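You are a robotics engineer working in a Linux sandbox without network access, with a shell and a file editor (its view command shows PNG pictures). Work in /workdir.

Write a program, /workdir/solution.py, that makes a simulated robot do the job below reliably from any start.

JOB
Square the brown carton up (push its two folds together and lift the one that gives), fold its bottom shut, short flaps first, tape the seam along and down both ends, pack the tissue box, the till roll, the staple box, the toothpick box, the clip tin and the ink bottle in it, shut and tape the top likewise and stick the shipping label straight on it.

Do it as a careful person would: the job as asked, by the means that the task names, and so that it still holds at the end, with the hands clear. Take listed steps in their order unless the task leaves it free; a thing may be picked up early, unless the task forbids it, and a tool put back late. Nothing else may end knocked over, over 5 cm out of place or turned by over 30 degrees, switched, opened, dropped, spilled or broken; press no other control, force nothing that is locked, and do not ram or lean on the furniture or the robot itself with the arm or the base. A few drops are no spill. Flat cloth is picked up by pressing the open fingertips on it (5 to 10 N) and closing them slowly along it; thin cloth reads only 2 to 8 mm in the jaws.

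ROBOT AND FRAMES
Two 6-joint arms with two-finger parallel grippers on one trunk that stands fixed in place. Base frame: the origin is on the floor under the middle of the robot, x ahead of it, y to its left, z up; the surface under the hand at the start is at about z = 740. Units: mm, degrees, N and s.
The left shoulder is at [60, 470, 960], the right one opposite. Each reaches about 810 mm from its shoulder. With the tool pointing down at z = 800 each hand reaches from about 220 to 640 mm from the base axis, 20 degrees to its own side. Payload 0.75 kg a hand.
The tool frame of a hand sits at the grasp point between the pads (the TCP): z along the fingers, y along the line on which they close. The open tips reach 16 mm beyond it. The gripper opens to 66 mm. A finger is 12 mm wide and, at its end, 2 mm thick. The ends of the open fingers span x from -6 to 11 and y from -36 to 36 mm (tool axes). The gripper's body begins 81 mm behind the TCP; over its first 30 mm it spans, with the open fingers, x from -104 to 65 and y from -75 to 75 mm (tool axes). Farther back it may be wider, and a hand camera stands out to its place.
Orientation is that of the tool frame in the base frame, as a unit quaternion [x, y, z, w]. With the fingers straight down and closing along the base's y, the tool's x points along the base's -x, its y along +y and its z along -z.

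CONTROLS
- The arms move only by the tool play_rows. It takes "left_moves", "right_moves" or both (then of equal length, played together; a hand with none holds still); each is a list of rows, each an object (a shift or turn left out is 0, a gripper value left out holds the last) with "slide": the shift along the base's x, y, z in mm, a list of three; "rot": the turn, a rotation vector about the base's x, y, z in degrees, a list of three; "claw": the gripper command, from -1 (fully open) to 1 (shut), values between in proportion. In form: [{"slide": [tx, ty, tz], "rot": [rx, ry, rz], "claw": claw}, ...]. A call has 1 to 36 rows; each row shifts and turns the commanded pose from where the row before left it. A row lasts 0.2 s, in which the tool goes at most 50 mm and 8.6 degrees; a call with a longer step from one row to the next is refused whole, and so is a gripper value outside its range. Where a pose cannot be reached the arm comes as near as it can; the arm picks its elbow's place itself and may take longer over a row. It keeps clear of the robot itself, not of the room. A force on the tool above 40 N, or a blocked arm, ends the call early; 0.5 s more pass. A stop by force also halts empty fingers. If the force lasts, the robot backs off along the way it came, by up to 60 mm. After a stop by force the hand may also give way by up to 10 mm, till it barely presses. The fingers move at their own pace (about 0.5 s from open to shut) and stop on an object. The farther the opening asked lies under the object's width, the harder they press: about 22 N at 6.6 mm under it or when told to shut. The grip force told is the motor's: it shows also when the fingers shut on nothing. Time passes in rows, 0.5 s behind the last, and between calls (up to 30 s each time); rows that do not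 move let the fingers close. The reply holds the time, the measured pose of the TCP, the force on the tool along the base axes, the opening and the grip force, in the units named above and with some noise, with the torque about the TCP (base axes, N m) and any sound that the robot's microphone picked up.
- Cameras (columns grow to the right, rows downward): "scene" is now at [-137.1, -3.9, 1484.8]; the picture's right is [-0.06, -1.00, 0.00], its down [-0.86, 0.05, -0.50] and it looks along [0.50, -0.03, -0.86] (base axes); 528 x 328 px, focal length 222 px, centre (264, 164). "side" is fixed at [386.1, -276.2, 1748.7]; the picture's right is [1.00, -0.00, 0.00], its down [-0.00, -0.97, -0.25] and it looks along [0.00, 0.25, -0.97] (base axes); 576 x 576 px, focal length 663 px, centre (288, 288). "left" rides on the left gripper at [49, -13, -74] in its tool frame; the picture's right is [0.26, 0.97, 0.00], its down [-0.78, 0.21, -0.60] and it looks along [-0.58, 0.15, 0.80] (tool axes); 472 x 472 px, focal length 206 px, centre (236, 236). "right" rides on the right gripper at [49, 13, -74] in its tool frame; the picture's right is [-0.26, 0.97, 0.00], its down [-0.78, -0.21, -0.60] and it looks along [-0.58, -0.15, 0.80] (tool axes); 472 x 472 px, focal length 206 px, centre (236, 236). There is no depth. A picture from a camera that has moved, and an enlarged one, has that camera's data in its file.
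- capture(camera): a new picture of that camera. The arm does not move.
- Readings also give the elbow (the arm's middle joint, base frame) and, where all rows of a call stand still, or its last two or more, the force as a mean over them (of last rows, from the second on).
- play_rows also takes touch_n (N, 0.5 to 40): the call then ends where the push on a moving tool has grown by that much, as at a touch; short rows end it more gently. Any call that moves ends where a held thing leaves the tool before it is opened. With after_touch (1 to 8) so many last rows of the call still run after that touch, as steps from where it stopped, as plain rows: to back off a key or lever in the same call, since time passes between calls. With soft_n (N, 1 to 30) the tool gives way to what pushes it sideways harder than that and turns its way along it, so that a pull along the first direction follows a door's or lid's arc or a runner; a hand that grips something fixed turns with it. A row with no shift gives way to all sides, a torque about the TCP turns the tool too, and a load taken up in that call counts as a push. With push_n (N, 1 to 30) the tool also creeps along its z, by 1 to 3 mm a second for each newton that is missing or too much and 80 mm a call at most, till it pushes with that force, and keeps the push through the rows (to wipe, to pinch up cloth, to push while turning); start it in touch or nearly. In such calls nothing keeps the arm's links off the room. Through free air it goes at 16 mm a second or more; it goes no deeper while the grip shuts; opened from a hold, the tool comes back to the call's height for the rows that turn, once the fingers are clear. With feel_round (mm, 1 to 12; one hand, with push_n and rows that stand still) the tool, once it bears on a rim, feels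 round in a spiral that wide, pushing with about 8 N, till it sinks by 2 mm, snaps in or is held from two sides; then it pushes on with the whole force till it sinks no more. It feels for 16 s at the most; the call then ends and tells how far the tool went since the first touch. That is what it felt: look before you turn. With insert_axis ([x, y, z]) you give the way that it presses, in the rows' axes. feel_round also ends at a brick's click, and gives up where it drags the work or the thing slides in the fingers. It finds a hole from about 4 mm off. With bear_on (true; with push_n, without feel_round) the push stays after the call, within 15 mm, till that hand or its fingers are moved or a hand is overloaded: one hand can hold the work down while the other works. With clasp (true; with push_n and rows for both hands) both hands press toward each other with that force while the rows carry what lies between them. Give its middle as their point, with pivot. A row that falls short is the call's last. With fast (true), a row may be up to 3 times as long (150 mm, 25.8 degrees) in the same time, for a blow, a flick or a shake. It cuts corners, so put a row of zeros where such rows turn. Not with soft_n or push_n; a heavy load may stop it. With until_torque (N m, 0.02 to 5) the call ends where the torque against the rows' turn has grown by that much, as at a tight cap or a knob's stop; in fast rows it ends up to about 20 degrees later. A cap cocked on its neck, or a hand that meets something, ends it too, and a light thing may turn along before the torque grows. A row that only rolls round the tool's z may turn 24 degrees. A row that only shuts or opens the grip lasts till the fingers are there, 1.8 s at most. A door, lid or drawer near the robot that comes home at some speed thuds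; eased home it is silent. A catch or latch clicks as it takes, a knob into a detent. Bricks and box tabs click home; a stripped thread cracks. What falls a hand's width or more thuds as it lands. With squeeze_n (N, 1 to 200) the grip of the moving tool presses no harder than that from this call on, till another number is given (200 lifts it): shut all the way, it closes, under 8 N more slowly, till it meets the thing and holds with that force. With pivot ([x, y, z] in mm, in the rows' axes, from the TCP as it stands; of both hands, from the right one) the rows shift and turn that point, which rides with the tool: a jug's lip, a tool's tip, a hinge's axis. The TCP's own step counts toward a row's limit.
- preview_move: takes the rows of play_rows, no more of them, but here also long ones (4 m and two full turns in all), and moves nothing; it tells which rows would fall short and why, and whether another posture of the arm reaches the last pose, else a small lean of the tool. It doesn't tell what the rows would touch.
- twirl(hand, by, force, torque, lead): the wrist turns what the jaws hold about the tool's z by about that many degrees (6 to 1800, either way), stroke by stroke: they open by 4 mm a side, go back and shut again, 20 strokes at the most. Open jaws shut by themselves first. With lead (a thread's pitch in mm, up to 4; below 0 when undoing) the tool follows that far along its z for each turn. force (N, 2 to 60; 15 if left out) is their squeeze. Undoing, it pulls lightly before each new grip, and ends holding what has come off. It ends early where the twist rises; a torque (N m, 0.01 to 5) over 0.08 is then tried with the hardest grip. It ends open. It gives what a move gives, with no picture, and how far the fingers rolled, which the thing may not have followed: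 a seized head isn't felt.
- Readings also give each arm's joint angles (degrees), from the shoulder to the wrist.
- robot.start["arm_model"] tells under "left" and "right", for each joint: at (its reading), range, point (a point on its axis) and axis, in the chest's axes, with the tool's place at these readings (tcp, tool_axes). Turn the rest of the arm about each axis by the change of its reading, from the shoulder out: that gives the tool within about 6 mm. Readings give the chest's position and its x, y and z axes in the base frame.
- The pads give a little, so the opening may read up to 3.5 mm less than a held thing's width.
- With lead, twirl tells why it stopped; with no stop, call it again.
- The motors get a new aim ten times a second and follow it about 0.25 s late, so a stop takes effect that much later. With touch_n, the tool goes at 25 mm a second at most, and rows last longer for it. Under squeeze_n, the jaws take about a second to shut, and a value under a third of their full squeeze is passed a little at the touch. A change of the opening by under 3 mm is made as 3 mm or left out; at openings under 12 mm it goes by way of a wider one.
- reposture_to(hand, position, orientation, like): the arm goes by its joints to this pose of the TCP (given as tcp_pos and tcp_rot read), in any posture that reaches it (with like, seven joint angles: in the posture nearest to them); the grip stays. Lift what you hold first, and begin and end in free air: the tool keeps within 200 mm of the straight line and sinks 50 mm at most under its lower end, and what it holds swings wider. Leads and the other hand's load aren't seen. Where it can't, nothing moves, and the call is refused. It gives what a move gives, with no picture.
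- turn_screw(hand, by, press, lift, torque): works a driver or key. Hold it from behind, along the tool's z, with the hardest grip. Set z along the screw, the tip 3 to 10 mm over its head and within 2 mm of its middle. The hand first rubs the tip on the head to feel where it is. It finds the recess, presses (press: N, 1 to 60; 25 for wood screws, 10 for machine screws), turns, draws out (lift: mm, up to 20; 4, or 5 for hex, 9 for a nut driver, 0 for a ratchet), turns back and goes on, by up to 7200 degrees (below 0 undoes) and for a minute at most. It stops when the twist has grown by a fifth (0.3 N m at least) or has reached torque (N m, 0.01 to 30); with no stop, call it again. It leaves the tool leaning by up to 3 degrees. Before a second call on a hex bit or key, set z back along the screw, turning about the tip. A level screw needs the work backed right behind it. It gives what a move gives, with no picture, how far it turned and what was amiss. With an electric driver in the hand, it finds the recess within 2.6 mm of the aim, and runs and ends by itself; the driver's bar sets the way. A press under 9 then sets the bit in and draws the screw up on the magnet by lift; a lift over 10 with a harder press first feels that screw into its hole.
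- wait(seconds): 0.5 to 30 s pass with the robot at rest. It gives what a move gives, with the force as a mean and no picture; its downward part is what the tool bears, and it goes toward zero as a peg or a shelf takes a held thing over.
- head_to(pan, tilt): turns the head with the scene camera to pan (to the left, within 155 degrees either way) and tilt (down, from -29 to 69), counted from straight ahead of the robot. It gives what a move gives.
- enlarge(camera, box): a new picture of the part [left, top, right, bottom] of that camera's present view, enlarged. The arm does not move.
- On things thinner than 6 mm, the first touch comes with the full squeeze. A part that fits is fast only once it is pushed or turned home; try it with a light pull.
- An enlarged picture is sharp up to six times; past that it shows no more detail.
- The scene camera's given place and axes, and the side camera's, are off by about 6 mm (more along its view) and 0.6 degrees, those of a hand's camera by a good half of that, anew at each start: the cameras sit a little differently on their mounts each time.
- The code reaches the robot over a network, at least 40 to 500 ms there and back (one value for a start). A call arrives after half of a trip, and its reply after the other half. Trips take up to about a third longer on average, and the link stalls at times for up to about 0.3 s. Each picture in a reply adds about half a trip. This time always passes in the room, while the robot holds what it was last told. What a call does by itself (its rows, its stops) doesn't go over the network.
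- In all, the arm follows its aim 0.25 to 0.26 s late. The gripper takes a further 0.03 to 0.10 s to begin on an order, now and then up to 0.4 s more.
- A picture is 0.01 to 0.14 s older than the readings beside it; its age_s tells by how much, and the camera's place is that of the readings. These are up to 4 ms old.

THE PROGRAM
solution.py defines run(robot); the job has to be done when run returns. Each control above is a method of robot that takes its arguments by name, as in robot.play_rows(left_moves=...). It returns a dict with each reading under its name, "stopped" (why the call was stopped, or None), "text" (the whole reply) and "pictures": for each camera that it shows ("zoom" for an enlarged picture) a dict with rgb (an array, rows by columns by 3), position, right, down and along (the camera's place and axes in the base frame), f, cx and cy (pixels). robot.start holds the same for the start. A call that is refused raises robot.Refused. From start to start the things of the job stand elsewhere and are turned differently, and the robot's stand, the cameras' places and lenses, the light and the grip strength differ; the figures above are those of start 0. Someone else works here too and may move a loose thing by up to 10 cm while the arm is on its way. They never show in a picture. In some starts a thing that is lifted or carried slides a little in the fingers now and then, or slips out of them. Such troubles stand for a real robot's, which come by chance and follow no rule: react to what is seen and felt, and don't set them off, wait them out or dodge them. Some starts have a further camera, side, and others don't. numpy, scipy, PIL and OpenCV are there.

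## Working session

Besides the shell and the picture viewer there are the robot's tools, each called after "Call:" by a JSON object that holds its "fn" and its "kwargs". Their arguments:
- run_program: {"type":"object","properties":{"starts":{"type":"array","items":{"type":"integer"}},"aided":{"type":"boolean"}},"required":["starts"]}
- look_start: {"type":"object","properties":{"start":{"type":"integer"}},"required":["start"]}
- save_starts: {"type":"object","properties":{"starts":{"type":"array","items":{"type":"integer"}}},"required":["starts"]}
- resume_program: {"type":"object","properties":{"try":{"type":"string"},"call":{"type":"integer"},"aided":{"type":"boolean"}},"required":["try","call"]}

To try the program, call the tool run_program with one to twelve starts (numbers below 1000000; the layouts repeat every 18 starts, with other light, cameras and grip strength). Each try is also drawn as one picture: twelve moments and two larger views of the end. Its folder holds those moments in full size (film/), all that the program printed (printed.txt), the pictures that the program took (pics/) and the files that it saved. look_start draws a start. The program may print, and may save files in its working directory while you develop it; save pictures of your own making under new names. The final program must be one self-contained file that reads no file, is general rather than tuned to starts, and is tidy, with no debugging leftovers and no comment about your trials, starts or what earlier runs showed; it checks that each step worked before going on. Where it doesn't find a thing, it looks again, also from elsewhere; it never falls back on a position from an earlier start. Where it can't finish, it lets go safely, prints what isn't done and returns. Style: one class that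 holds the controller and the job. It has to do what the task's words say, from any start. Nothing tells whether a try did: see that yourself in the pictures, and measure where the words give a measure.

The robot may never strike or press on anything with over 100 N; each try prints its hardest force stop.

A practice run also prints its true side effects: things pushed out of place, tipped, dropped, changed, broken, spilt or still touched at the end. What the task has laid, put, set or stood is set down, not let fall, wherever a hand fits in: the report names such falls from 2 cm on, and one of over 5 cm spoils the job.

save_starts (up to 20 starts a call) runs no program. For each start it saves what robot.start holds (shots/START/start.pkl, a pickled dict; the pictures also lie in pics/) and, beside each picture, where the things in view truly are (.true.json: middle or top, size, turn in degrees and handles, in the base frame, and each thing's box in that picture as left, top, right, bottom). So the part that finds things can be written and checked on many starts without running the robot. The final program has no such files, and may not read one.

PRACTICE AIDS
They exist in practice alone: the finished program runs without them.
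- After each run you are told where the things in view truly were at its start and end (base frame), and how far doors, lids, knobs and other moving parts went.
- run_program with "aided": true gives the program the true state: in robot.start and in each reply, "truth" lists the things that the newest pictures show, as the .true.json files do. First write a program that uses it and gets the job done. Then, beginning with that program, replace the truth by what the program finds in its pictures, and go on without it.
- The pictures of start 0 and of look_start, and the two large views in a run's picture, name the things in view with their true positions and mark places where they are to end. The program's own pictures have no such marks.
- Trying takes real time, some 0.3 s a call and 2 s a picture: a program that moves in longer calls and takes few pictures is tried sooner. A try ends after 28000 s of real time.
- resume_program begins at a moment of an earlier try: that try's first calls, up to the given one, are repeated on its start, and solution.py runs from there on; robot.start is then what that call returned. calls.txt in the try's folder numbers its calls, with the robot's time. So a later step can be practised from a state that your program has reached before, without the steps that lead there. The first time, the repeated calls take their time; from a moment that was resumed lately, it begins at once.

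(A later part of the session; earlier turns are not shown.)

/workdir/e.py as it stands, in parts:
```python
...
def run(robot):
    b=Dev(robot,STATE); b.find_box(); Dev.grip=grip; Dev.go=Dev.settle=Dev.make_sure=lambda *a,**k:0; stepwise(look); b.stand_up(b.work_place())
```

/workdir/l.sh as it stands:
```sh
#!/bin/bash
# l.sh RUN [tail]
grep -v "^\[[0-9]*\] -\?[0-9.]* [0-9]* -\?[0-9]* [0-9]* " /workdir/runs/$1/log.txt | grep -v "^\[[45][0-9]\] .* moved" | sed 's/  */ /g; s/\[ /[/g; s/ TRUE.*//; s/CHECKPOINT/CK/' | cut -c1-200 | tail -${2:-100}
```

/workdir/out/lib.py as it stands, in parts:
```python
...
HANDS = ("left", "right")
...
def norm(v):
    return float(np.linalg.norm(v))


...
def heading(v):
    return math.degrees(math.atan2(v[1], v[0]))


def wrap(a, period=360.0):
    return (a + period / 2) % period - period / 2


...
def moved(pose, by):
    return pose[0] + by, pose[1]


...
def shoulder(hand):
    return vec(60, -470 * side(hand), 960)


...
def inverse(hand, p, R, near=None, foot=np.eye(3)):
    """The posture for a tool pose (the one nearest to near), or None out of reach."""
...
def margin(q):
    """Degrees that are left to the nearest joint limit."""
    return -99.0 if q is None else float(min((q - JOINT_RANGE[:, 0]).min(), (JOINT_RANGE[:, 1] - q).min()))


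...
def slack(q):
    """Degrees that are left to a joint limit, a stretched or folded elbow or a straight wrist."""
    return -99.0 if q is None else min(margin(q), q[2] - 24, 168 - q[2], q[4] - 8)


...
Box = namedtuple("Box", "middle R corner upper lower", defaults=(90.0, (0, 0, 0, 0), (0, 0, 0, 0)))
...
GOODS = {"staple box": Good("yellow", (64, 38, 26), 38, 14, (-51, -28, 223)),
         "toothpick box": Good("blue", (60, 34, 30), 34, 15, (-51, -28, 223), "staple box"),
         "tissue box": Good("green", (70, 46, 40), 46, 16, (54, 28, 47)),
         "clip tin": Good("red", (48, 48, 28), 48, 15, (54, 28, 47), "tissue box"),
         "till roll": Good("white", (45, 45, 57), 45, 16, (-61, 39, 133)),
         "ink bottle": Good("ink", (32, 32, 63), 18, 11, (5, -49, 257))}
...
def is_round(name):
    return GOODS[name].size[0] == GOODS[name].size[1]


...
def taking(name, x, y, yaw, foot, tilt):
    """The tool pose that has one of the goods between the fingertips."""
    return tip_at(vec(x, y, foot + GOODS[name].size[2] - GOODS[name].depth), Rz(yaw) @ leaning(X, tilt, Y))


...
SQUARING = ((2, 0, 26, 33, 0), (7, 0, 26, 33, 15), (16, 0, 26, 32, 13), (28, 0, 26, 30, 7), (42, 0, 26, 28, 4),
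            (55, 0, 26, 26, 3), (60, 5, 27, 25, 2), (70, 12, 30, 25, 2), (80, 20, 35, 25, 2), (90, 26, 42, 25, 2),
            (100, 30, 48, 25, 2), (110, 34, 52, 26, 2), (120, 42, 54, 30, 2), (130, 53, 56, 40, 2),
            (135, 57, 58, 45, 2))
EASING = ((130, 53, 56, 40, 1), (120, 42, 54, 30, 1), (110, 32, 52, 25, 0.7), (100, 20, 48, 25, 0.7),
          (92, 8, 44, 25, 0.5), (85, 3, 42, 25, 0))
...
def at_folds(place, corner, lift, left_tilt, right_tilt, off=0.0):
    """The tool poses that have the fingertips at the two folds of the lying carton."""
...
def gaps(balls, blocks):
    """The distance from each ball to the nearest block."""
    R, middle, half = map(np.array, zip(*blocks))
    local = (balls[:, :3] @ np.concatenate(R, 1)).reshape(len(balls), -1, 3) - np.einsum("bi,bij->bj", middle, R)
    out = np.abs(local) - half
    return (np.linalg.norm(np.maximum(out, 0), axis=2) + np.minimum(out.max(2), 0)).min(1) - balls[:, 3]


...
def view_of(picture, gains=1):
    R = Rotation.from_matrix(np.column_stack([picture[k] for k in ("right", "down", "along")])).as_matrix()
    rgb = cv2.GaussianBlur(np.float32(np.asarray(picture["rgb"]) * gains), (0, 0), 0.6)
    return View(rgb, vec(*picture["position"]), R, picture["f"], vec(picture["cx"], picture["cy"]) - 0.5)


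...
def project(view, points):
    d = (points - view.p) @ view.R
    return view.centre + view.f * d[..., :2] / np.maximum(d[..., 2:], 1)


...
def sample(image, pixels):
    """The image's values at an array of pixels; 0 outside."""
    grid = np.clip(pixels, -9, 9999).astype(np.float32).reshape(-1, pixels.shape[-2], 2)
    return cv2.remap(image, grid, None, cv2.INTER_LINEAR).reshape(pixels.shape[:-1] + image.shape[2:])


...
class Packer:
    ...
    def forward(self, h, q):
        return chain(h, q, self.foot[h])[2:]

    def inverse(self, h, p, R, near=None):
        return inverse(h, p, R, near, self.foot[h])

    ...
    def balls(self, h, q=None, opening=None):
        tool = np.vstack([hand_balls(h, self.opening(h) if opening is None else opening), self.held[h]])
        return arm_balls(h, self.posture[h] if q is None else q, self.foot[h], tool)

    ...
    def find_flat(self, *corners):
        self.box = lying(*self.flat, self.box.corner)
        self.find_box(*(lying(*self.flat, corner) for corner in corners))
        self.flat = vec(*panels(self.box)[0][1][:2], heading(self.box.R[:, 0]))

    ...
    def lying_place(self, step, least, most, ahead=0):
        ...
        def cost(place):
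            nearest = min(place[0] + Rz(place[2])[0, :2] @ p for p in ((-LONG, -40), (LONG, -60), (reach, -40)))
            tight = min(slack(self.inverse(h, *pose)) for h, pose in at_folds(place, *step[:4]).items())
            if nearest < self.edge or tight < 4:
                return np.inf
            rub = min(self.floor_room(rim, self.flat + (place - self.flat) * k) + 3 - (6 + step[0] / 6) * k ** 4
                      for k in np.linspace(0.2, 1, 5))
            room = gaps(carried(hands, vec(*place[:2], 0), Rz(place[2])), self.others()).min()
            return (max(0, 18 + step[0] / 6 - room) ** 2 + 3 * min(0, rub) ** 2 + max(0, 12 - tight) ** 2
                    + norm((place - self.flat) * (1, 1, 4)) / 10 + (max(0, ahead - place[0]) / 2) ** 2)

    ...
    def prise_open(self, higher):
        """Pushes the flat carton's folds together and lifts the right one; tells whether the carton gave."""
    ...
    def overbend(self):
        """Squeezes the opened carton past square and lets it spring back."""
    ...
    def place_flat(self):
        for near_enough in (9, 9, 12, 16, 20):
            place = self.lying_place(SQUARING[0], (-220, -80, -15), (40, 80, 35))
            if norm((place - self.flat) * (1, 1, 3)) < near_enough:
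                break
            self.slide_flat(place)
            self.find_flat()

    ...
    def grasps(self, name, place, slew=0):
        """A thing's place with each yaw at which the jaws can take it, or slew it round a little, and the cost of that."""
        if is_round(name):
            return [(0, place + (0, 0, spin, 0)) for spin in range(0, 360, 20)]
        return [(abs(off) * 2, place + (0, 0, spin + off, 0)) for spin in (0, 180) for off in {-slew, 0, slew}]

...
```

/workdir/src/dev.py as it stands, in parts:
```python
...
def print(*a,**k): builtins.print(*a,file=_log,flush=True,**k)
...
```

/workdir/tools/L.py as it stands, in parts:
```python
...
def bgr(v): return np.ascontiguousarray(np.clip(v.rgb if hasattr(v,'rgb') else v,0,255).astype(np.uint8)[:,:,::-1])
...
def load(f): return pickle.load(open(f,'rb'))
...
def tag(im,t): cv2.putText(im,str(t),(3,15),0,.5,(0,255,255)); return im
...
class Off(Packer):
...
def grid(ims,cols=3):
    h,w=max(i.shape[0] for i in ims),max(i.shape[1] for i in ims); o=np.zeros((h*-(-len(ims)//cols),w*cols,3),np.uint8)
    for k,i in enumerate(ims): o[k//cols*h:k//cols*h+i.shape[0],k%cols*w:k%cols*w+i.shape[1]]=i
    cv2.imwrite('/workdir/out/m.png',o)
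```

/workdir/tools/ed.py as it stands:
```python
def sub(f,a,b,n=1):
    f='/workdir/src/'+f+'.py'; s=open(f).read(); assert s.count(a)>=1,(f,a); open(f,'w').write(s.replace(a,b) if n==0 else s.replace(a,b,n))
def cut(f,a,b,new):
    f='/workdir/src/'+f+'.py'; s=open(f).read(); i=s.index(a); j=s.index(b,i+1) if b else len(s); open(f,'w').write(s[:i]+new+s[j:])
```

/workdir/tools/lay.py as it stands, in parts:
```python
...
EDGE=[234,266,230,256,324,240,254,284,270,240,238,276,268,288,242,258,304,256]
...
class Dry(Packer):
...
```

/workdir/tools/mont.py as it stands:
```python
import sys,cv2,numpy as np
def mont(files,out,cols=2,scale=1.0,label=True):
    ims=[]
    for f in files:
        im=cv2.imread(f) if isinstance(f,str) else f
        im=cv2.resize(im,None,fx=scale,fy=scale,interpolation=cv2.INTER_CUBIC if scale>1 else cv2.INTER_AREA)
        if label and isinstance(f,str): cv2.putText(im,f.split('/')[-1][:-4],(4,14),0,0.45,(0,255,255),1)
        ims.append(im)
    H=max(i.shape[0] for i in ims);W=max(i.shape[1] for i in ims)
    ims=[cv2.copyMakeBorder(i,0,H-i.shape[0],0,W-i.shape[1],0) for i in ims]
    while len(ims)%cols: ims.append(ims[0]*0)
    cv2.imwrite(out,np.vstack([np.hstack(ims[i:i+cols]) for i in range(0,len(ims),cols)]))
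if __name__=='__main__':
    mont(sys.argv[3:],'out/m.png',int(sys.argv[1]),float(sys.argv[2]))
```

```bash
cd /workdir && cat tools/top.py; ls runs | tail -30; python3 - <<'E'
exec(open('/workdir/tools/lay.py').read())
for n in range(18):
    b=Dry(n); o=f'{n:2d} edge {b.edge:.0f} '
    for g in GOODS:
        p=b.goods[g]; d=p[:2]-shoulder('left')[:2]
        o+=f"{g[:3]} {p[0]:.0f},{p[1]:.0f} L{norm(d):.0f}"+('' if is_round(g) else f"/{wrap(p[2]-heading(d),180):.0f}")+' '
    print(o)
E
```

```text
import sys; sys.path.insert(0,'tools')
from u import *
from mont import mont
ims=[]
for s in range(18):
    st=pickle.load(open(f'shots/{s}/start.pkl','rb'))
    th={}
    for c in st['pictures']:
        for t in json.load(open(f'shots/{s}/pics/000_{c}.true.json'))['things']: th[t['name']]=t
    k=.42
    im=rect(st['pictures']['scene'],A(0,0,742),A(0,-1,0),A(1,0,0),(-520,680),(120,880),k,0)
    px=lambda p:(int((-p[1]+520)*k),int((880-p[0])*k))
    for y in (470,-470):
        for r in (600,750): cv2.circle(im,px((60,y)),int(r*k),(255,255,0),1)
    for x in (300,400,500,600): cv2.circle(im,px((x,0)),2,(0,0,255),-1)
    ci=th['brown carton inside']; C=Rz(ci['yaw']); O=A(*ci['top'])+C@A(0,45,0)
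    cv2.polylines(im,[np.array([px(O+C@A(a,b,0)) for a,b in((-105,-130),(265,-130),(265,130),(-105,130))])],True,(0,255,0))
    cv2.putText(im,str(s),(5,20),0,.7,(0,255,255),2); ims.append(im)
    g=th.get('red tape gun',{}); l=th['shipping label']; ib=th['ink bottle']
    print(s,'carton',O[:2].round(),ci['yaw'],'gun',g.get('centre'),g.get('yaw'),g.get('handles'),'ink',ib['centre'][:2],'label',l['centre'][:2],l['yaw'])
mont(ims,'out/m.png',3)
102_start15
102_start17
102_start19
102_start28
103_start15
104_start36
104_start38
104_start39
104_start40
104_start42
104_start43
104_start44
104_start45
105_start36
106_start36
107_start44
108_start44
109_start38
110_start37
110_start41
110_start46
110_start47
110_start48
110_start50
110_start51
110_start52
110_start53
110_start54
111_start41
112_start41
 0 edge 218 sta 354,120 L457/-51 too 506,88 L587/-61 tis 373,214 L404/-63 cli 430,104 L520 til 526,184 L547 ink 450,199 L475 
 1 edge 266 sta 316,256 L334/42 too 321,100 L453/58 tis 413,259 L412/33 cli 319,178 L391 til 419,103 L513 ink 416,181 L459 
 2 edge 220 sta 303,196 L366/50 too 307,41 L495/63 tis 400,199 L434/40 cli 305,119 L428 til 404,44 L548 ink 402,122 L488 
 3 edge 258 sta 358,305 L341/24 too 343,149 L428/43 tis 454,296 L431/19 cli 351,227 L379 til 440,140 L503 ink 448,218 L462 
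 4 edge 324 sta 406,97 L509/-37 too 561,112 L616/-48 tis 396,193 L435/-44 cli 483,105 L559 til 551,209 L556 ink 474,201 L494 
 5 edge 236 sta 573,46 L666/42 too 568,200 L576/30 tis 478,42 L598/48 cli 571,123 L618 til 472,197 L495 ink 475,120 L543 
 6 edge 248 sta 333,222 L369/44 too 337,66 L490/58 tis 430,224 L444/35 cli 335,144 L427 til 434,69 L549 ink 432,147 L493 
 7 edge 278 sta 381,108 L484/-64 too 525,50 L627/-70 tis 417,197 L450/-75 cli 454,79 L555 til 561,139 L601 ink 490,168 L525 
 8 edge 270 sta 435,276 L423/5 too 376,132 L462/25 tis 525,238 L519/4 cli 406,204 L436 til 464,95 L552 ink 496,166 L531 
 9 edge 242 sta 651,168 L664/35 too 632,322 L591/23 tis 556,156 L587/41 cli 642,246 L624 til 537,310 L503 ink 547,233 L542 
10 edge 236 sta 368,217 L399/46 too 385,61 L522/58 tis 464,227 L472/38 cli 376,139 L458 til 481,72 L579 ink 473,150 L522 
11 edge 276 sta 671,128 L700/51 too 616,273 L589/40 tis 582,93 L643/57 cli 643,201 L642 til 527,239 L521 ink 555,166 L581 
12 edge 272 sta 333,177 L400/53 too 350,23 L533/63 tis 430,188 L465/44 cli 342,100 L465 til 446,33 L583 ink 438,111 L522 
13 edge 288 sta 704,195 L700/88 too 563,260 L545/88 tis 664,107 L705/-84 cli 634,228 L623 til 522,172 L550 ink 593,139 L627 
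14 edge 226 sta 316,229 L351/75 too 398,98 L503/80 tis 397,281 L387/62 cli 357,164 L426 til 480,149 L529 ink 439,215 L457 
15 edge 246 sta 392,361 L349/-8 too 322,222 L361/18 tis 478,318 L445/-7 cli 357,292 L347 til 408,178 L454 ink 444,248 L444 
16 edge 304 sta 568,262 L549/-83 too 417,301 L395/-80 tis 543,168 L570/-73 cli 492,281 L472 til 394,207 L425 ink 470,188 L497 
17 edge 252 sta 322,221 L361/47 too 329,67 L485/60 tis 419,226 L434/37 cli 326,144 L420 til 425,71 L541 ink 423,149 L485 
```

```bash
cd /workdir && cat >> tools/lay.py <<'E'
def resumed(run,ck):
    b=Dry(int(run.split('start')[1])%18); f=f'/workdir/runs/{run}/{ck}.pkl'
    d=pickle.loads(zlib.decompress(load(f)['state'] if ck[0]=='v' else open(f,'rb').read()))
    b.__dict__.update({k:v for k,v in d.items() if k!='known'}); b.box=Box(*b.box); return b
def why(b,h,q,opening):
    B=b.balls(h,q,opening); return sorted((round(gaps(B,bs).min()),n,int(gaps(B,bs).argmin())) for n,bs in b.things.items())[:4]
E
python3 - <<'E'
exec(open('/workdir/tools/lay.py').read())
b=resumed('110_start47','ck_332')
print({k:v.round() for k,v in b.goods.items()}, b.label, b.things['sheet'])
print([ (n,t['centre'],t['size'],t['yaw']) for n,t in b.known.items() if 'sheet' in n or 'instr' in n], list(b.known))
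name='staple box'
for n in (name,'clip tin','tissue box'): del b.things[n]
for tilt in (30,40,48,56):
    for cost,place in b.grasps(name,b.goods[name],19.6):
        t=taking(name,*place,tilt); q=b.inverse('left',*t); q2=b.inverse('left',*moved(t,85*Z))
        if q is not None: print(tilt,place.round(),round(slack(q)),round(slack(q2)),q.round(),why(b,'left',q,64))
E
```

```text
{'staple box': array([671., 128.,  21., 748.]), 'toothpick box': array([616., 273.,  20., 748.]), 'tissue box': array([582.,  93.,  21., 748.]), 'clip tin': array([643., 201.,   0., 748.]), 'till roll': array([527., 239.,   0., 748.]), 'ink bottle': array([555., 166.,   0., 748.])} [448.1 125.1 111.2] [(array([[ 1., -0.,  0.],
       [ 0.,  1.,  0.],
       [ 0.,  0.,  1.]]), array([ 850., -218.,  940.]), array([100., 300., 200.]))]
[] ['brown carton', 'tissue box', 'brown carton inside', 'till roll', 'staple box', 'toothpick box', 'clip tin', 'ink bottle', 'shipping label', 'label feeder', 'goods board', 'brown carton left bottom flap', 'brown carton front bottom flap', 'brown carton back bottom flap', 'brown carton left wall', 'brown carton back wall', 'red tape gun', 'tape gun board', 'brown carton right bottom flap', 'brown carton left top flap', 'brown carton front top flap', 'brown carton back top flap', 'carton leaflet', 'brown carton right wall', 'brown carton right top flap']
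40 [671. 128.   2. 748.] 2 10 [ 36.  68.  40. -36.  44.  58.] [(10, 'goods board', 2), (18, 'table', 2), (23, 'ink bottle', 23), (47, 'label', 41)]
48 [671. 128.   2. 748.] 5 14 [ 37.  65.  50. -54.  37.  75.] [(9, 'goods board', 2), (9, 'ink bottle', 36), (17, 'table', 2), (28, 'label', 43)]
56 [671. 128.   2. 748.] 5 15 [ 39.  65.  56. -75.  34.  96.] [(-3, 'ink bottle', 36), (5, 'label', 43), (8, 'goods board', 2), (16, 'table', 2)]
```

```bash
cd /workdir && python3 - <<'E'
import cv2,numpy as np,glob
ims=[]
for n in (11,13):
    f=glob.glob(f'shots/{n}/pics/000_scene.png')[0]; im=cv2.imread(f); ims.append(cv2.resize(im[20:220,100:430],None,fx=2,fy=2,interpolation=cv2.INTER_CUBIC))
cv2.imwrite('out/m.png',np.hstack(ims))
E
```

```text
(no output)
```

View /workdir/out/m.png

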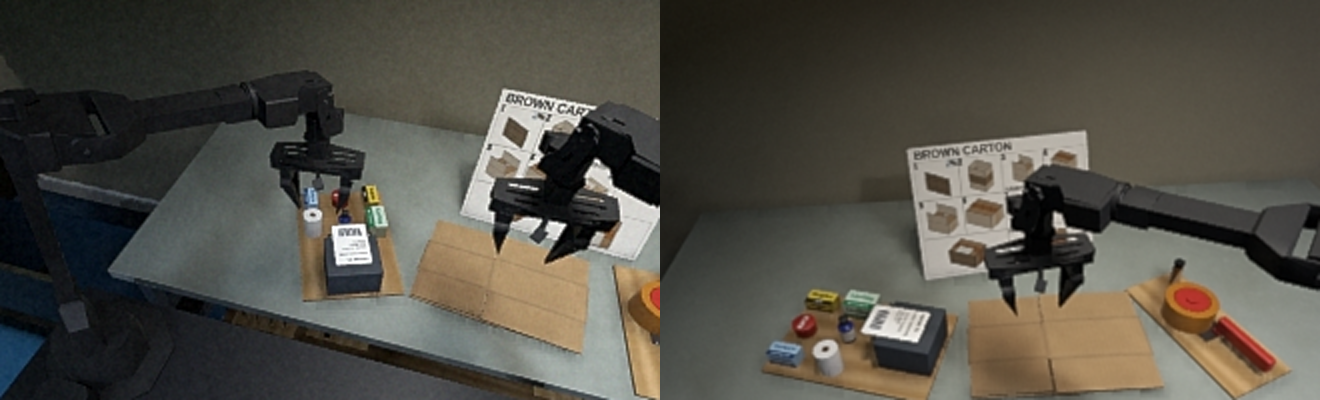

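```bash
cd /workdir && python3 - <<'E'
exec(open('/workdir/tools/lay.py').read())
ims=[]
for n in range(18):
    st=load(f'shots/{n}/start.pkl'); v=view_of(st['pictures']['scene'])
    xs=np.arange(900,150,-4.); ys=np.arange(750,-750,-4.)
    G=np.stack(np.broadcast_arrays(xs[:,None],ys,742.),-1); im=bgr(np.clip(sample(v.rgb,project(v,G))*1.5,0,255))
    px=lambda x,y:(int((750-y)/4),int((900-x)/4))
    cv2.line(im,px(150,400),px(900,400),(0,0,255)); cv2.line(im,px(EDGE[n],750),px(EDGE[n],-750),(0,255,0))
    cv2.circle(im,px(60,470),175,(255,255,0))
    ims.append(tag(im,n))
grid(ims,4)
E
```

```text
(no output)
```

View /workdir/out/m.png

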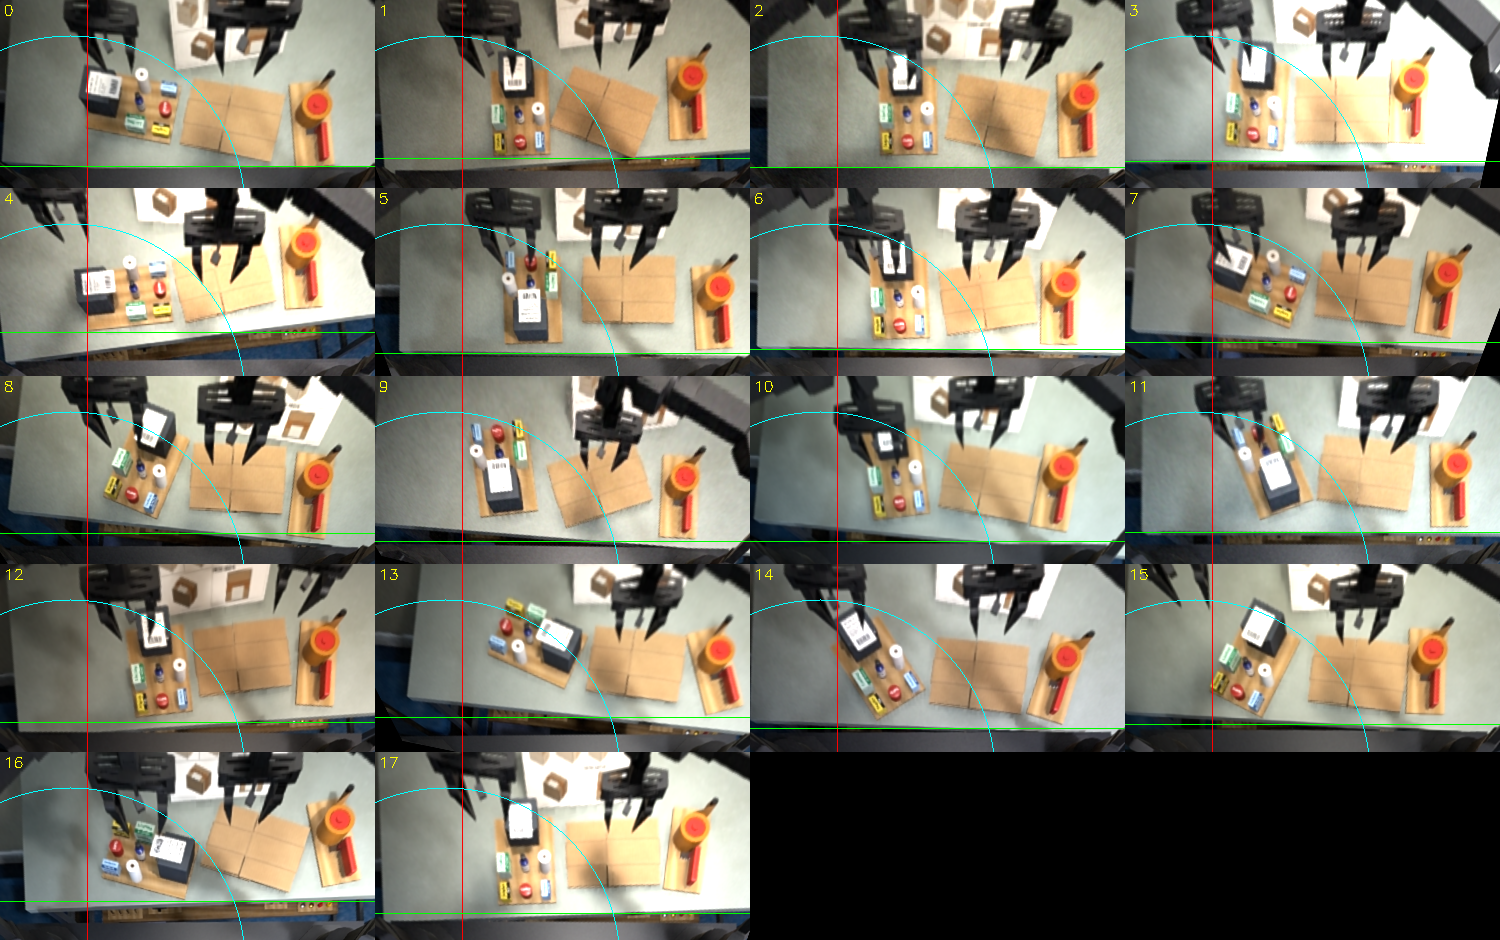

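```bash
cd /workdir && grep -h "STOP" runs/*/log.txt | sed 's/.*STOP //; s/[0-9.]\+/N/g' | sort | uniq -c | sort -rn | head -20; grep "STOP.*left the tool" runs/*/log.txt | cut -c1-160 | tail -12; ./l.sh 110_start47 400 | sed -n '/CK 332/,$p' | head -40; ls runs/110_start47 | grep -v "^v_\|^ck_\|^d_"; sed -n 378,384p runs/110_start47/calls.txt | cut -c1-300
```

```text
     12 stopped in row N (right hand): the force on the tool passed its limit at N N (the readings are from after the
      5 stopped in row N (right hand): the force on the tool passed its limit at N N (the readings are from after the stop); the commanded pose is now the measured one
      4 stopped in row N (left hand): the held thing left the tool; the commanded pose is now the measured one
      4 stopped in row N (left hand): the force on the tool passed its limit at N N (the readings are from after the 
      2 stopped in row N (right hand): the arm was blocked (hand on something outside); the commanded pose is now the 
      2 stopped in row N (left hand): the arm was blocked (hand on something outside); the commanded pose is now the measured one
      1 stopped in row N (right hand): the force on the tool passed its limit at N N (the readings are from after th
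      1 stopped in row N (left hand): the force on the tool passed its limit at N N (the readings are from after the stop); the commanded pose is now the measured one
      1 stopped in row N (left hand): the force on the tool passed its limit at N N (the readings are from after the
runs/104_start39/log.txt:   [159] STOP stopped in row 4 (left hand): the held thing left the tool; the commanded pose is now the measured one
runs/110_start46/log.txt:   [163] STOP stopped in row 4 (left hand): the held thing left the tool; the commanded pose is now the measured one
runs/110_start46/log.txt:   [164] STOP stopped in row 18 (left hand): the held thing left the tool; the commanded pose is now the measured one
runs/110_start47/log.txt:   [381] STOP stopped in row 6 (left hand): the held thing left the tool; the commanded pose is now the measured one
CK 332 pack t=572
[334] box U [417 -323 -95 92 1 0 1 0] q=0.60x17 off [0 0 0 0] err [5 -2 0 0 0 0 0 0] dz -0
[337] tissue box [581 94 21] q=0.35 moved 0 err [2 -2 0] z 748 tilt 0
[343] closer left clip tin [3. -0.4 -0. -5.5] q=0.48
[351] grip left 46.2 9.0
[364] box U [417 -323 -95 92 1 0 1 0] q=0.61x17 off [0 0 0 0] err [5 -2 0 0 0 0 0 0] dz -0
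[367] tissue box [582 94 21] q=0.35 moved 0 err [3 -2 0] z 748 tilt 0
[373] closer left tissue box [1.5 1.4 -0.2 -5.1] q=0.65
[380] grip left 47.4 8.1
 [381] STOP stopped in row 6 (left hand): the held thing left the tool; the commanded pose is now the measured one
[391] box U [417 -323 -95 92 1 0 1 0] q=0.61x17 off [0 0 0 0] err [5 -2 0 0 0 0 0 0] dz -0
[394] tissue box [603 110 98] q=0.47 moved 355 err [27 13 -90] z 748 tilt 0
[400] closer left ink bottle [0.4 -0.3 -0. -2.3] q=0.34
[407] grip left 18.0 8.2
[422] box U [417 -323 -95 92 1 0 1 0] q=0.61x17 off [0 0 0 0] err [5 -2 0 0 1 0 0 0] dz -0
[425] tissue box [553 112 189] q=0.64 moved 50 err [2 -2 1] z 748 tilt 0
[427] staple box [672 128 21] q=0.44x2 moved 1 err [2 -3 0] z 748 tilt 0
[432] closer left tissue box [0.9 1.5 -0.6 -4.9] q=0.65
[436] grip left 47.4 7.9
[449] box U [417 -323 -95 92 1 1 1 0] q=0.61x17 off [0 0 0 0] err [5 -2 0 0 0 1 0 0] dz -0
[452] tissue box [470 -71 148] q=0.58 moved 4 err [4 -2 0] z 740 tilt 0
[454] staple box [672 128 21] q=0.44x2 moved 0 err [2 -3 0] z 748 tilt 0
[459] closer left till roll [0.4 1. -0. -2.4] q=0.66
[464] grip left 44.0 9.8
[476] box U [417 -323 -95 92 1 1 1 0] q=0.61x17 off [0 0 0 0] err [5 -2 0 0 0 1 0 0] dz -0
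[481] staple box [672 128 21] q=0.44x2 moved 1 err [2 -3 0] z 748 tilt 0
[486] closer left tissue box [3.1 -0.1 0.1 -1.4] q=0.56
[489] grip left 45.0 8.8
[498] box U [417 -323 -95 92 1 0 1 0] q=0.60x17 off [0 0 0 0] err [5 -2 0 0 1 0 0 0] dz -0
[501] tissue box [465 -68 161] q=0.50 moved 5 err [4 -3 1] z 740 tilt 0
[507] closer left tissue box [3.7 0.3 -0.8 -1. ] q=0.60
[511] grip left 44.6 8.8
[522] box U [417 -323 -95 92 1 0 1 0] q=0.61x17 off [0 0 0 0] err [5 -2 0 0 0 0 0 0] dz -0
[527] staple box [671 128 21] q=0.43x2 moved 0 err [1 -3 0] z 748 tilt 0
[532] closer left tissue box [3.4 0.6 -0.8 -1.9] q=0.63
[537] grip left 45.0 9.3
[547] box U [417 -323 -95 92 1 0 1 0] q=0.60x17 off [0 0 0 0] err [5 -2 0 0 1 0 0 0] dz -0
[550] tissue box [467 -70 160] q=0.51 moved 4 err [3 -3 0] z 740 tilt 0
[552] staple box [672 128 21] q=0.44x2 moved 1 err [2 -3 0] z 748 tilt 0
[557] closer left tissue box [3.4 0.7 -0.6 -1.3] q=0.58
calls.txt
film
film.png
log.txt
pics
printed.txt
solution.py
378 633.1 s play_rows
379 634.0 s play_rows
380 636.4 s play_rows
381 639.2 s play_rows
382 647.1 s play_rows
383 648.2 s play_rows
384 649.1 s play_rows
```

```bash
cd /workdir && sed -n '/^\[15[0-9]\]/,/^\[16[5-9]\]/p' runs/104_start39/log.txt | cut -c1-160 | head -12; cat runs/110_start47/printed.txt | head; python3 - <<'E'
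exec(open('/workdir/tools/L.py').read())
ims=[]
for f in ('110_start47/v_0373_closer','110_start47/v_0394_seek','110_start47/v_0425_seek'):
    o=Off(f'runs/{f}.pkl'); ims.append(bgr(o.view)); print([ (t['centre'],t['yaw'],t['tilt']) for t in o.d['truth'] if t['name']=='tissue box'])
grid(ims,3)
E
```

```text
[152] grip left 2.5 23.7
   [159] STOP stopped in row 4 (left hand): the held thing left the tool; the commanded pose is now the measured one
CRASH RuntimeError('the carton is not to be seen') [('shut', 1455), ('find_box', 1982), ('find_box', 1120)]
[([579.0, 96.0, 768.0], -159.0, 0)]
[([576.0, 97.0, 768.0], -172.0, 0)]
[([551.0, 114.0, 768.0], -172.0, 0)]
```

View /workdir/out/m.png

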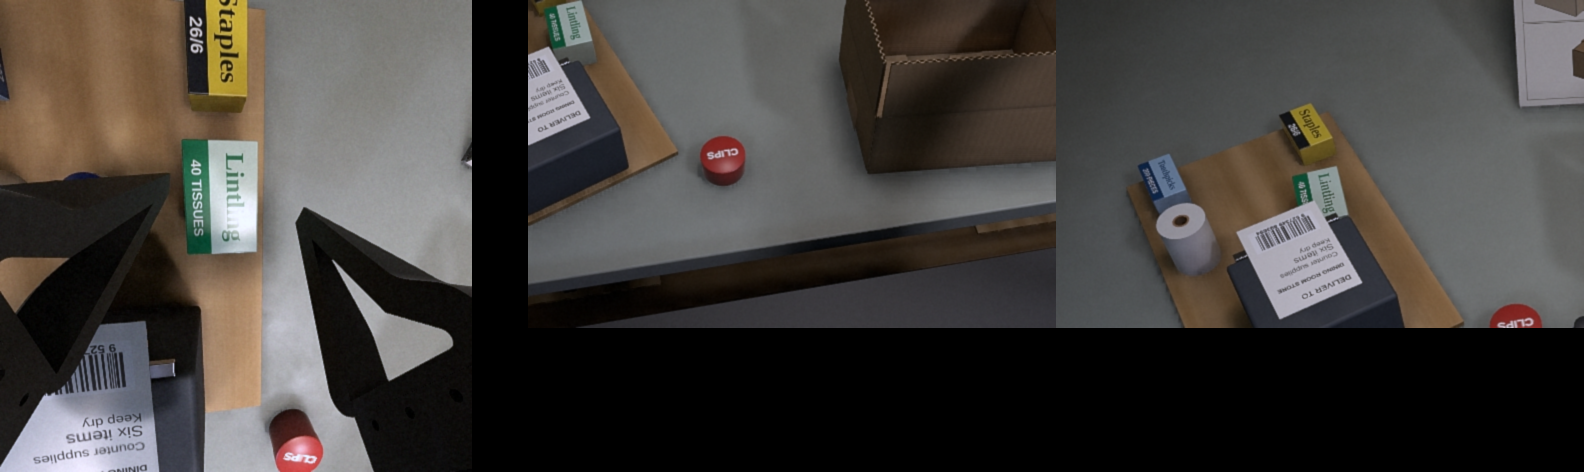

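```bash
cd /workdir && python3 - <<'E'
exec(open('/workdir/tools/lay.py').read())
b=Dry(14); b.place_flat(); print(b.flat,b.edge); b.prise_open(.5); print(b.flat)
for st in SQUARING+EASING:
    print(st,[(round(slack(q)),q.round()) for h,p in at_folds(b.flat,*st[:4]).items() for q in [b.inverse(h,*p)] if q is not None])
E
./l.sh 110_start50 400 | head -14
```

```text
views 21 flat [444.2 -84.9 -97.9]
CK 60 square_up t=104
[70] box L [457 -145 -68 2 0 0 0 0] q=0.63 off [4 4 -6 1] err [-8 -3 0 0 0 0 0 0] dz 0
[80] box L [460 -162 -63 2 0 0 0 0] q=0.63 off [0 -4 -1 -1] err [-7 -3 0 0 0 0 0 0] dz -0
prise 0.5 False ground 3.1
[102] box L [458 -154 -63 3 0 0 0 0] q=0.66x4 off [-1 5 0 1] err [-7 -3 0 0 0 0 0 0] dz -0
prise 2 True ground 3.1
[133] th=135 span=149 | l e=[1 3 4] r=1 f=[20 1 -1] op=24 | r e=[0 1 2] r=1 f=[0 -6 5] op=24
[144] box L [502 -171 -64 78 0 0 0 0] q=0.62x4 off [-2 2 -1 0] err [-7 -4 0 0 0 0 0 0] dz -0
[149] grip right 3.2 26.5
[153] box U [383 -196 -73 76 0 0 1 0] q=0.67x18 off [3 4 2 -2] err [-4 -3 0 0 0 0 0 0] dz -1
CK 153 shut t=285
[157] box U [383 -196 -73 76 0 0 1 0] q=0.65x17 off [0 0 0 0] err [-5 -3 0 0 0 0 0 0] dz -1
[159] grip right 2.5 27.2Traceback (most recent call last):
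  File "<stdin>", line 2, in <module>
  File "/workdir/out/lib.py", line 1338, in place_flat
    self.slide_flat(place)
    ~~~~~~~~~~~~~~~^^^^^^^
  File "<string>", line 44, in slide_flat
  File "/workdir/out/lib.py", line 1228, in slide_flat
    self.make_sure("carton", self.find_flat)
    ~~~~~~~~~~~~~~^^^^^^^^^^^^^^^^^^^^^^^^^^
  File "/workdir/out/lib.py", line 1152, in make_sure
    was = self.things[name]
          ~~~~~~~~~~~^^^^^^
KeyError: 'carton'
```

```bash
cd /workdir && python3 - <<'E'
exec(open('/workdir/tools/lay.py').read())
b=Dry(14); b.find_flat(); b.place_flat(); print(b.flat,b.edge); b.prise_open(.5); print(b.flat)
for st in (SQUARING+EASING)[::2]:
    print(st,[(round(slack(q)),q.round()) for h,p in at_folds(b.flat,*st[:4]).items() for q in [b.inverse(h,*p)] if q is not None])
E
grep -H "^prise" runs/1[01]*/log.txt | sed 's/runs.//; s/.log.txt:prise//; s/ground//' | awk '{a[$1]=a[$1]" | "$2" "$3" "$4} END{for(k in a) print k,a[k]}' | sort
```

```text
[414.7 -77.1 -62.9] 226.0
[412.4 -72.6 -62.9]
(2, 0, 26, 33, 0) [(9, array([ 57.,  39.,  98.,   9.,  17., -14.])), (19, array([   5.,   51.,   75.,   32.,   71., -128.]))]
(16, 0, 26, 32, 13) [(9, array([ 57.,  39.,  98.,   9.,  17., -14.])), (25, array([   6.,   45.,   77.,   31.,   73., -125.]))]
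(42, 0, 26, 28, 4) [(9, array([ 57.,  39.,  98.,   9.,  17., -14.])), (34, array([  11.,   36.,   80.,   28.,   75., -116.]))]
(60, 5, 27, 25, 2) [(10, array([ 57.,  37.,  99.,   9.,  18., -14.])), (38, array([  15.,   32.,   81.,   25.,   74., -110.]))]
(80, 20, 35, 25, 2) [(6, array([ 57.,  30., 102.,  16.,  14., -20.])), (39, array([  17.,   31.,   81.,   26.,   74., -109.]))]
(100, 30, 48, 25, 2) [(-3, array([  56.,   27.,  107.,  115.,    5., -120.])), (41, array([  20.,   29.,   82.,   26.,   74., -106.]))]
(120, 42, 54, 30, 2) [(-1, array([  56.,   27.,  104.,  129.,    7., -133.])), (41, array([  20.,   29.,   82.,   31.,   75., -107.]))]
(135, 57, 58, 45, 2) [(-3, array([  57.,   29.,   94.,  100.,    5., -103.])), (37, array([  15.,   33.,   82.,   45.,   80., -116.]))]
(120, 42, 54, 30, 1) [(-1, array([  56.,   27.,  104.,  129.,    7., -133.])), (41, array([  20.,   29.,   82.,   31.,   75., -107.]))]
(100, 20, 48, 25, 0.7) [(2, array([  56.,   30.,  111.,  150.,   10., -156.])), (42, array([  23.,   28.,   82.,   26.,   74., -103.]))]
(85, 3, 42, 25, 0) [(2, array([  56.,   37.,  110.,  152.,   10., -158.])), (42, array([  23.,   28.,   82.,   26.,   74., -102.]))]
102_start12  | 0.5 True 
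102_start14  | 0.5 True 
102_start15  | 0.5 True 
102_start17  | 0.5 True 
102_start19  | 0.5 True 
102_start28  | 0.5 True 
104_start36  | 0.5 True 1.1
104_start38  | 0.5 True 2.4
104_start39  | 0.5 True 3.0
104_start42  | 0.5 True 3.6
104_start43  | 0.5 False 2.9 | 2 True 3.2
104_start44  | 0.5 False 2.2 | 2 True 2.4
104_start45  | 0.5 True 3.1
110_start37  | 0.5 True 1.7
110_start41  | 0.5 True 2.6
110_start46  | 0.5 True 5.7
110_start47  | 0.5 True 3.3
110_start48  | 0.5 True 5.2 | 2 True 5.6
110_start50  | 0.5 False 3.1 | 2 True 3.1
110_start51  | 0.5 True 2.4
110_start52  | 0.5 True 3.3
110_start53  | 0.5 True 3.8
110_start54  | 0.5 True 1.9
```

```bash
cd /workdir && cat > /tmp/p.py <<'E'
exec(open('/workdir/tools/lay.py').read())
for n in map(int,sys.argv[1].split(',')):
    b=Dry(n); b.find_flat(); b.place_flat(); f=b.flat.copy(); b.prise_open(.5); b.log=[]
    try: b.overbend()
    except Trouble: print('FAIL',end=' ')
    k=next((i for i,l in enumerate(b.log) if b.forward('left',l[0]['left'])[0][2]>850),len(b.log))
    print(n,f.round(),b.flat.round(),'q4 %.0f'%min(abs(l[0]['left'][4]) for l in b.log[:k]),'sl %.0f'%min(min(margin(l[0][h]),l[0][h][2]-24) for l in b.log[:k] for h in HANDS))
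E
export OMP_NUM_THREADS=1
run(){ python3 /tmp/p.py 0,2,4,6,8,10,12,14,16 > /tmp/a0 & python3 /tmp/p.py 1,3,5,7,9,11,13,15,17 > /tmp/a1; wait; cat /tmp/a0 /tmp/a1 | sed 's/  */ /g'; }
run > /tmp/before
python3 - <<'E'
exec(open('/workdir/tools/ed.py').read())
sub('5_square','''            tight = min(slack(self.inverse(h, *pose)) for h, pose in at_folds(place, *step[:4]).items())
            if nearest < self.edge or tight < 4:
''','''            qs = [self.inverse(h, *pose) for at in (step, EASING[0], EASING[-1]) for h, pose in at_folds(place, *at[:4]).items()]
            if nearest < self.edge or min(map(margin, qs)) < 4:
''')
sub('5_square','max(0, 12 - tight) ** 2\n','max(0, 12 - min(map(slack, qs))) ** 2\n')
E
run > /tmp/after; paste /tmp/before /tmp/after
```

```text
0 [ 400. -88. -105.] [ 428. -163. -105.] q4 46 sl 19	0 [ 400. -88. -105.] [ 428. -163. -105.] q4 46 sl 19
2 [ 368. -153. -88.] [ 400. -228. -88.] q4 26 sl 21	2 [ 368. -153. -88.] [ 399. -228. -88.] q4 26 sl 21
4 [ 390. -117. -89.] [ 401. -184. -89.] q4 30 sl 23	4 [ 390. -117. -89.] [ 401. -184. -89.] q4 30 sl 23
6 [ 447. -120. -64.] [ 496. -195. -64.] q4 7 sl 22	6 [ 391. -131. -49.] [ 420. -202. -49.] q4 16 sl 23
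8 [376. -83. -86.] [ 400. -149. -86.] q4 25 sl 29	8 [376. -83. -86.] [ 400. -149. -86.] q4 25 sl 29
10 [ 480. -109. -70.] [ 514. -184. -70.] q4 18 sl 19	10 [ 484. -108. -71.] [ 506. -183. -71.] q4 19 sl 19
12 [ 350. -159. -93.] [ 430. -228. -93.] q4 31 sl 20	12 [ 350. -159. -93.] [ 390. -234. -93.] q4 31 sl 20
FAIL 1 [ 367. -107. -99.] [ 400. -181. -99.] q4 37 sl 23	14 [462. -83. -73.] [ 444. -158. -73.] q4 20 sl 24
3 [322. -33. -90.] [ 393. -108. -90.] q4 20 sl 36	16 [ 366. -203. -90.] [ 384. -244. -90.] q4 28 sl 13
5 [ 465. -165. -75.] [ 448. -220. -75.] q4 21 sl 12	1 [ 367. -107. -99.] [ 400. -181. -99.] q4 37 sl 23
7 [ 379. -104. -82.] [ 400. -164. -82.] q4 21 sl 27	3 [322. -33. -90.] [ 393. -108. -90.] q4 20 sl 36
9 [457. -68. -68.] [ 520. -143. -68.] q4 15 sl 26	5 [ 399. -179. -94.] [ 402. -200. -94.] q4 38 sl 11
11 [ 360. -151. -77.] [ 431. -200. -77.] q4 13 sl 24	7 [ 373. -102. -82.] [ 400. -166. -82.] q4 22 sl 28
13 [ 385. -199. -90.] [ 396. -246. -90.] q4 31 sl 11	9 [378. -60. -85.] [ 400. -135. -85.] q4 23 sl 31
15 [393. -40. -89.] [399. -84. -89.] q4 27 sl 30	11 [ 377. -157. -92.] [ 399. -222. -92.] q4 33 sl 18
17 [ 332. -127. -92.] [ 412. -202. -92.] q4 27 sl 26	13 [ 385. -199. -90.] [ 388. -239. -90.] q4 31 sl 11
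	15 [393. -40. -89.] [399. -84. -89.] q4 27 sl 30
	17 [ 332. -127. -92.] [ 412. -202. -92.] q4 27 sl 26Traceback (most recent call last):
  File "/tmp/p.py", line 7, in <module>
    print(n,f.round(),b.flat.round(),'q4 %.0f'%min(abs(l[0]['left'][4]) for l in b.log[:k]),'sl %.0f'%min(min(margin(l[0][h]),l[0][h][2]-24) for l in b.log[:k] for h in HANDS))
                                               ~~~^^^^^^^^^^^^^^^^^^^^^^^^^^^^^^^^^^^^^^^^^
ValueError: min() iterable argument is empty
```

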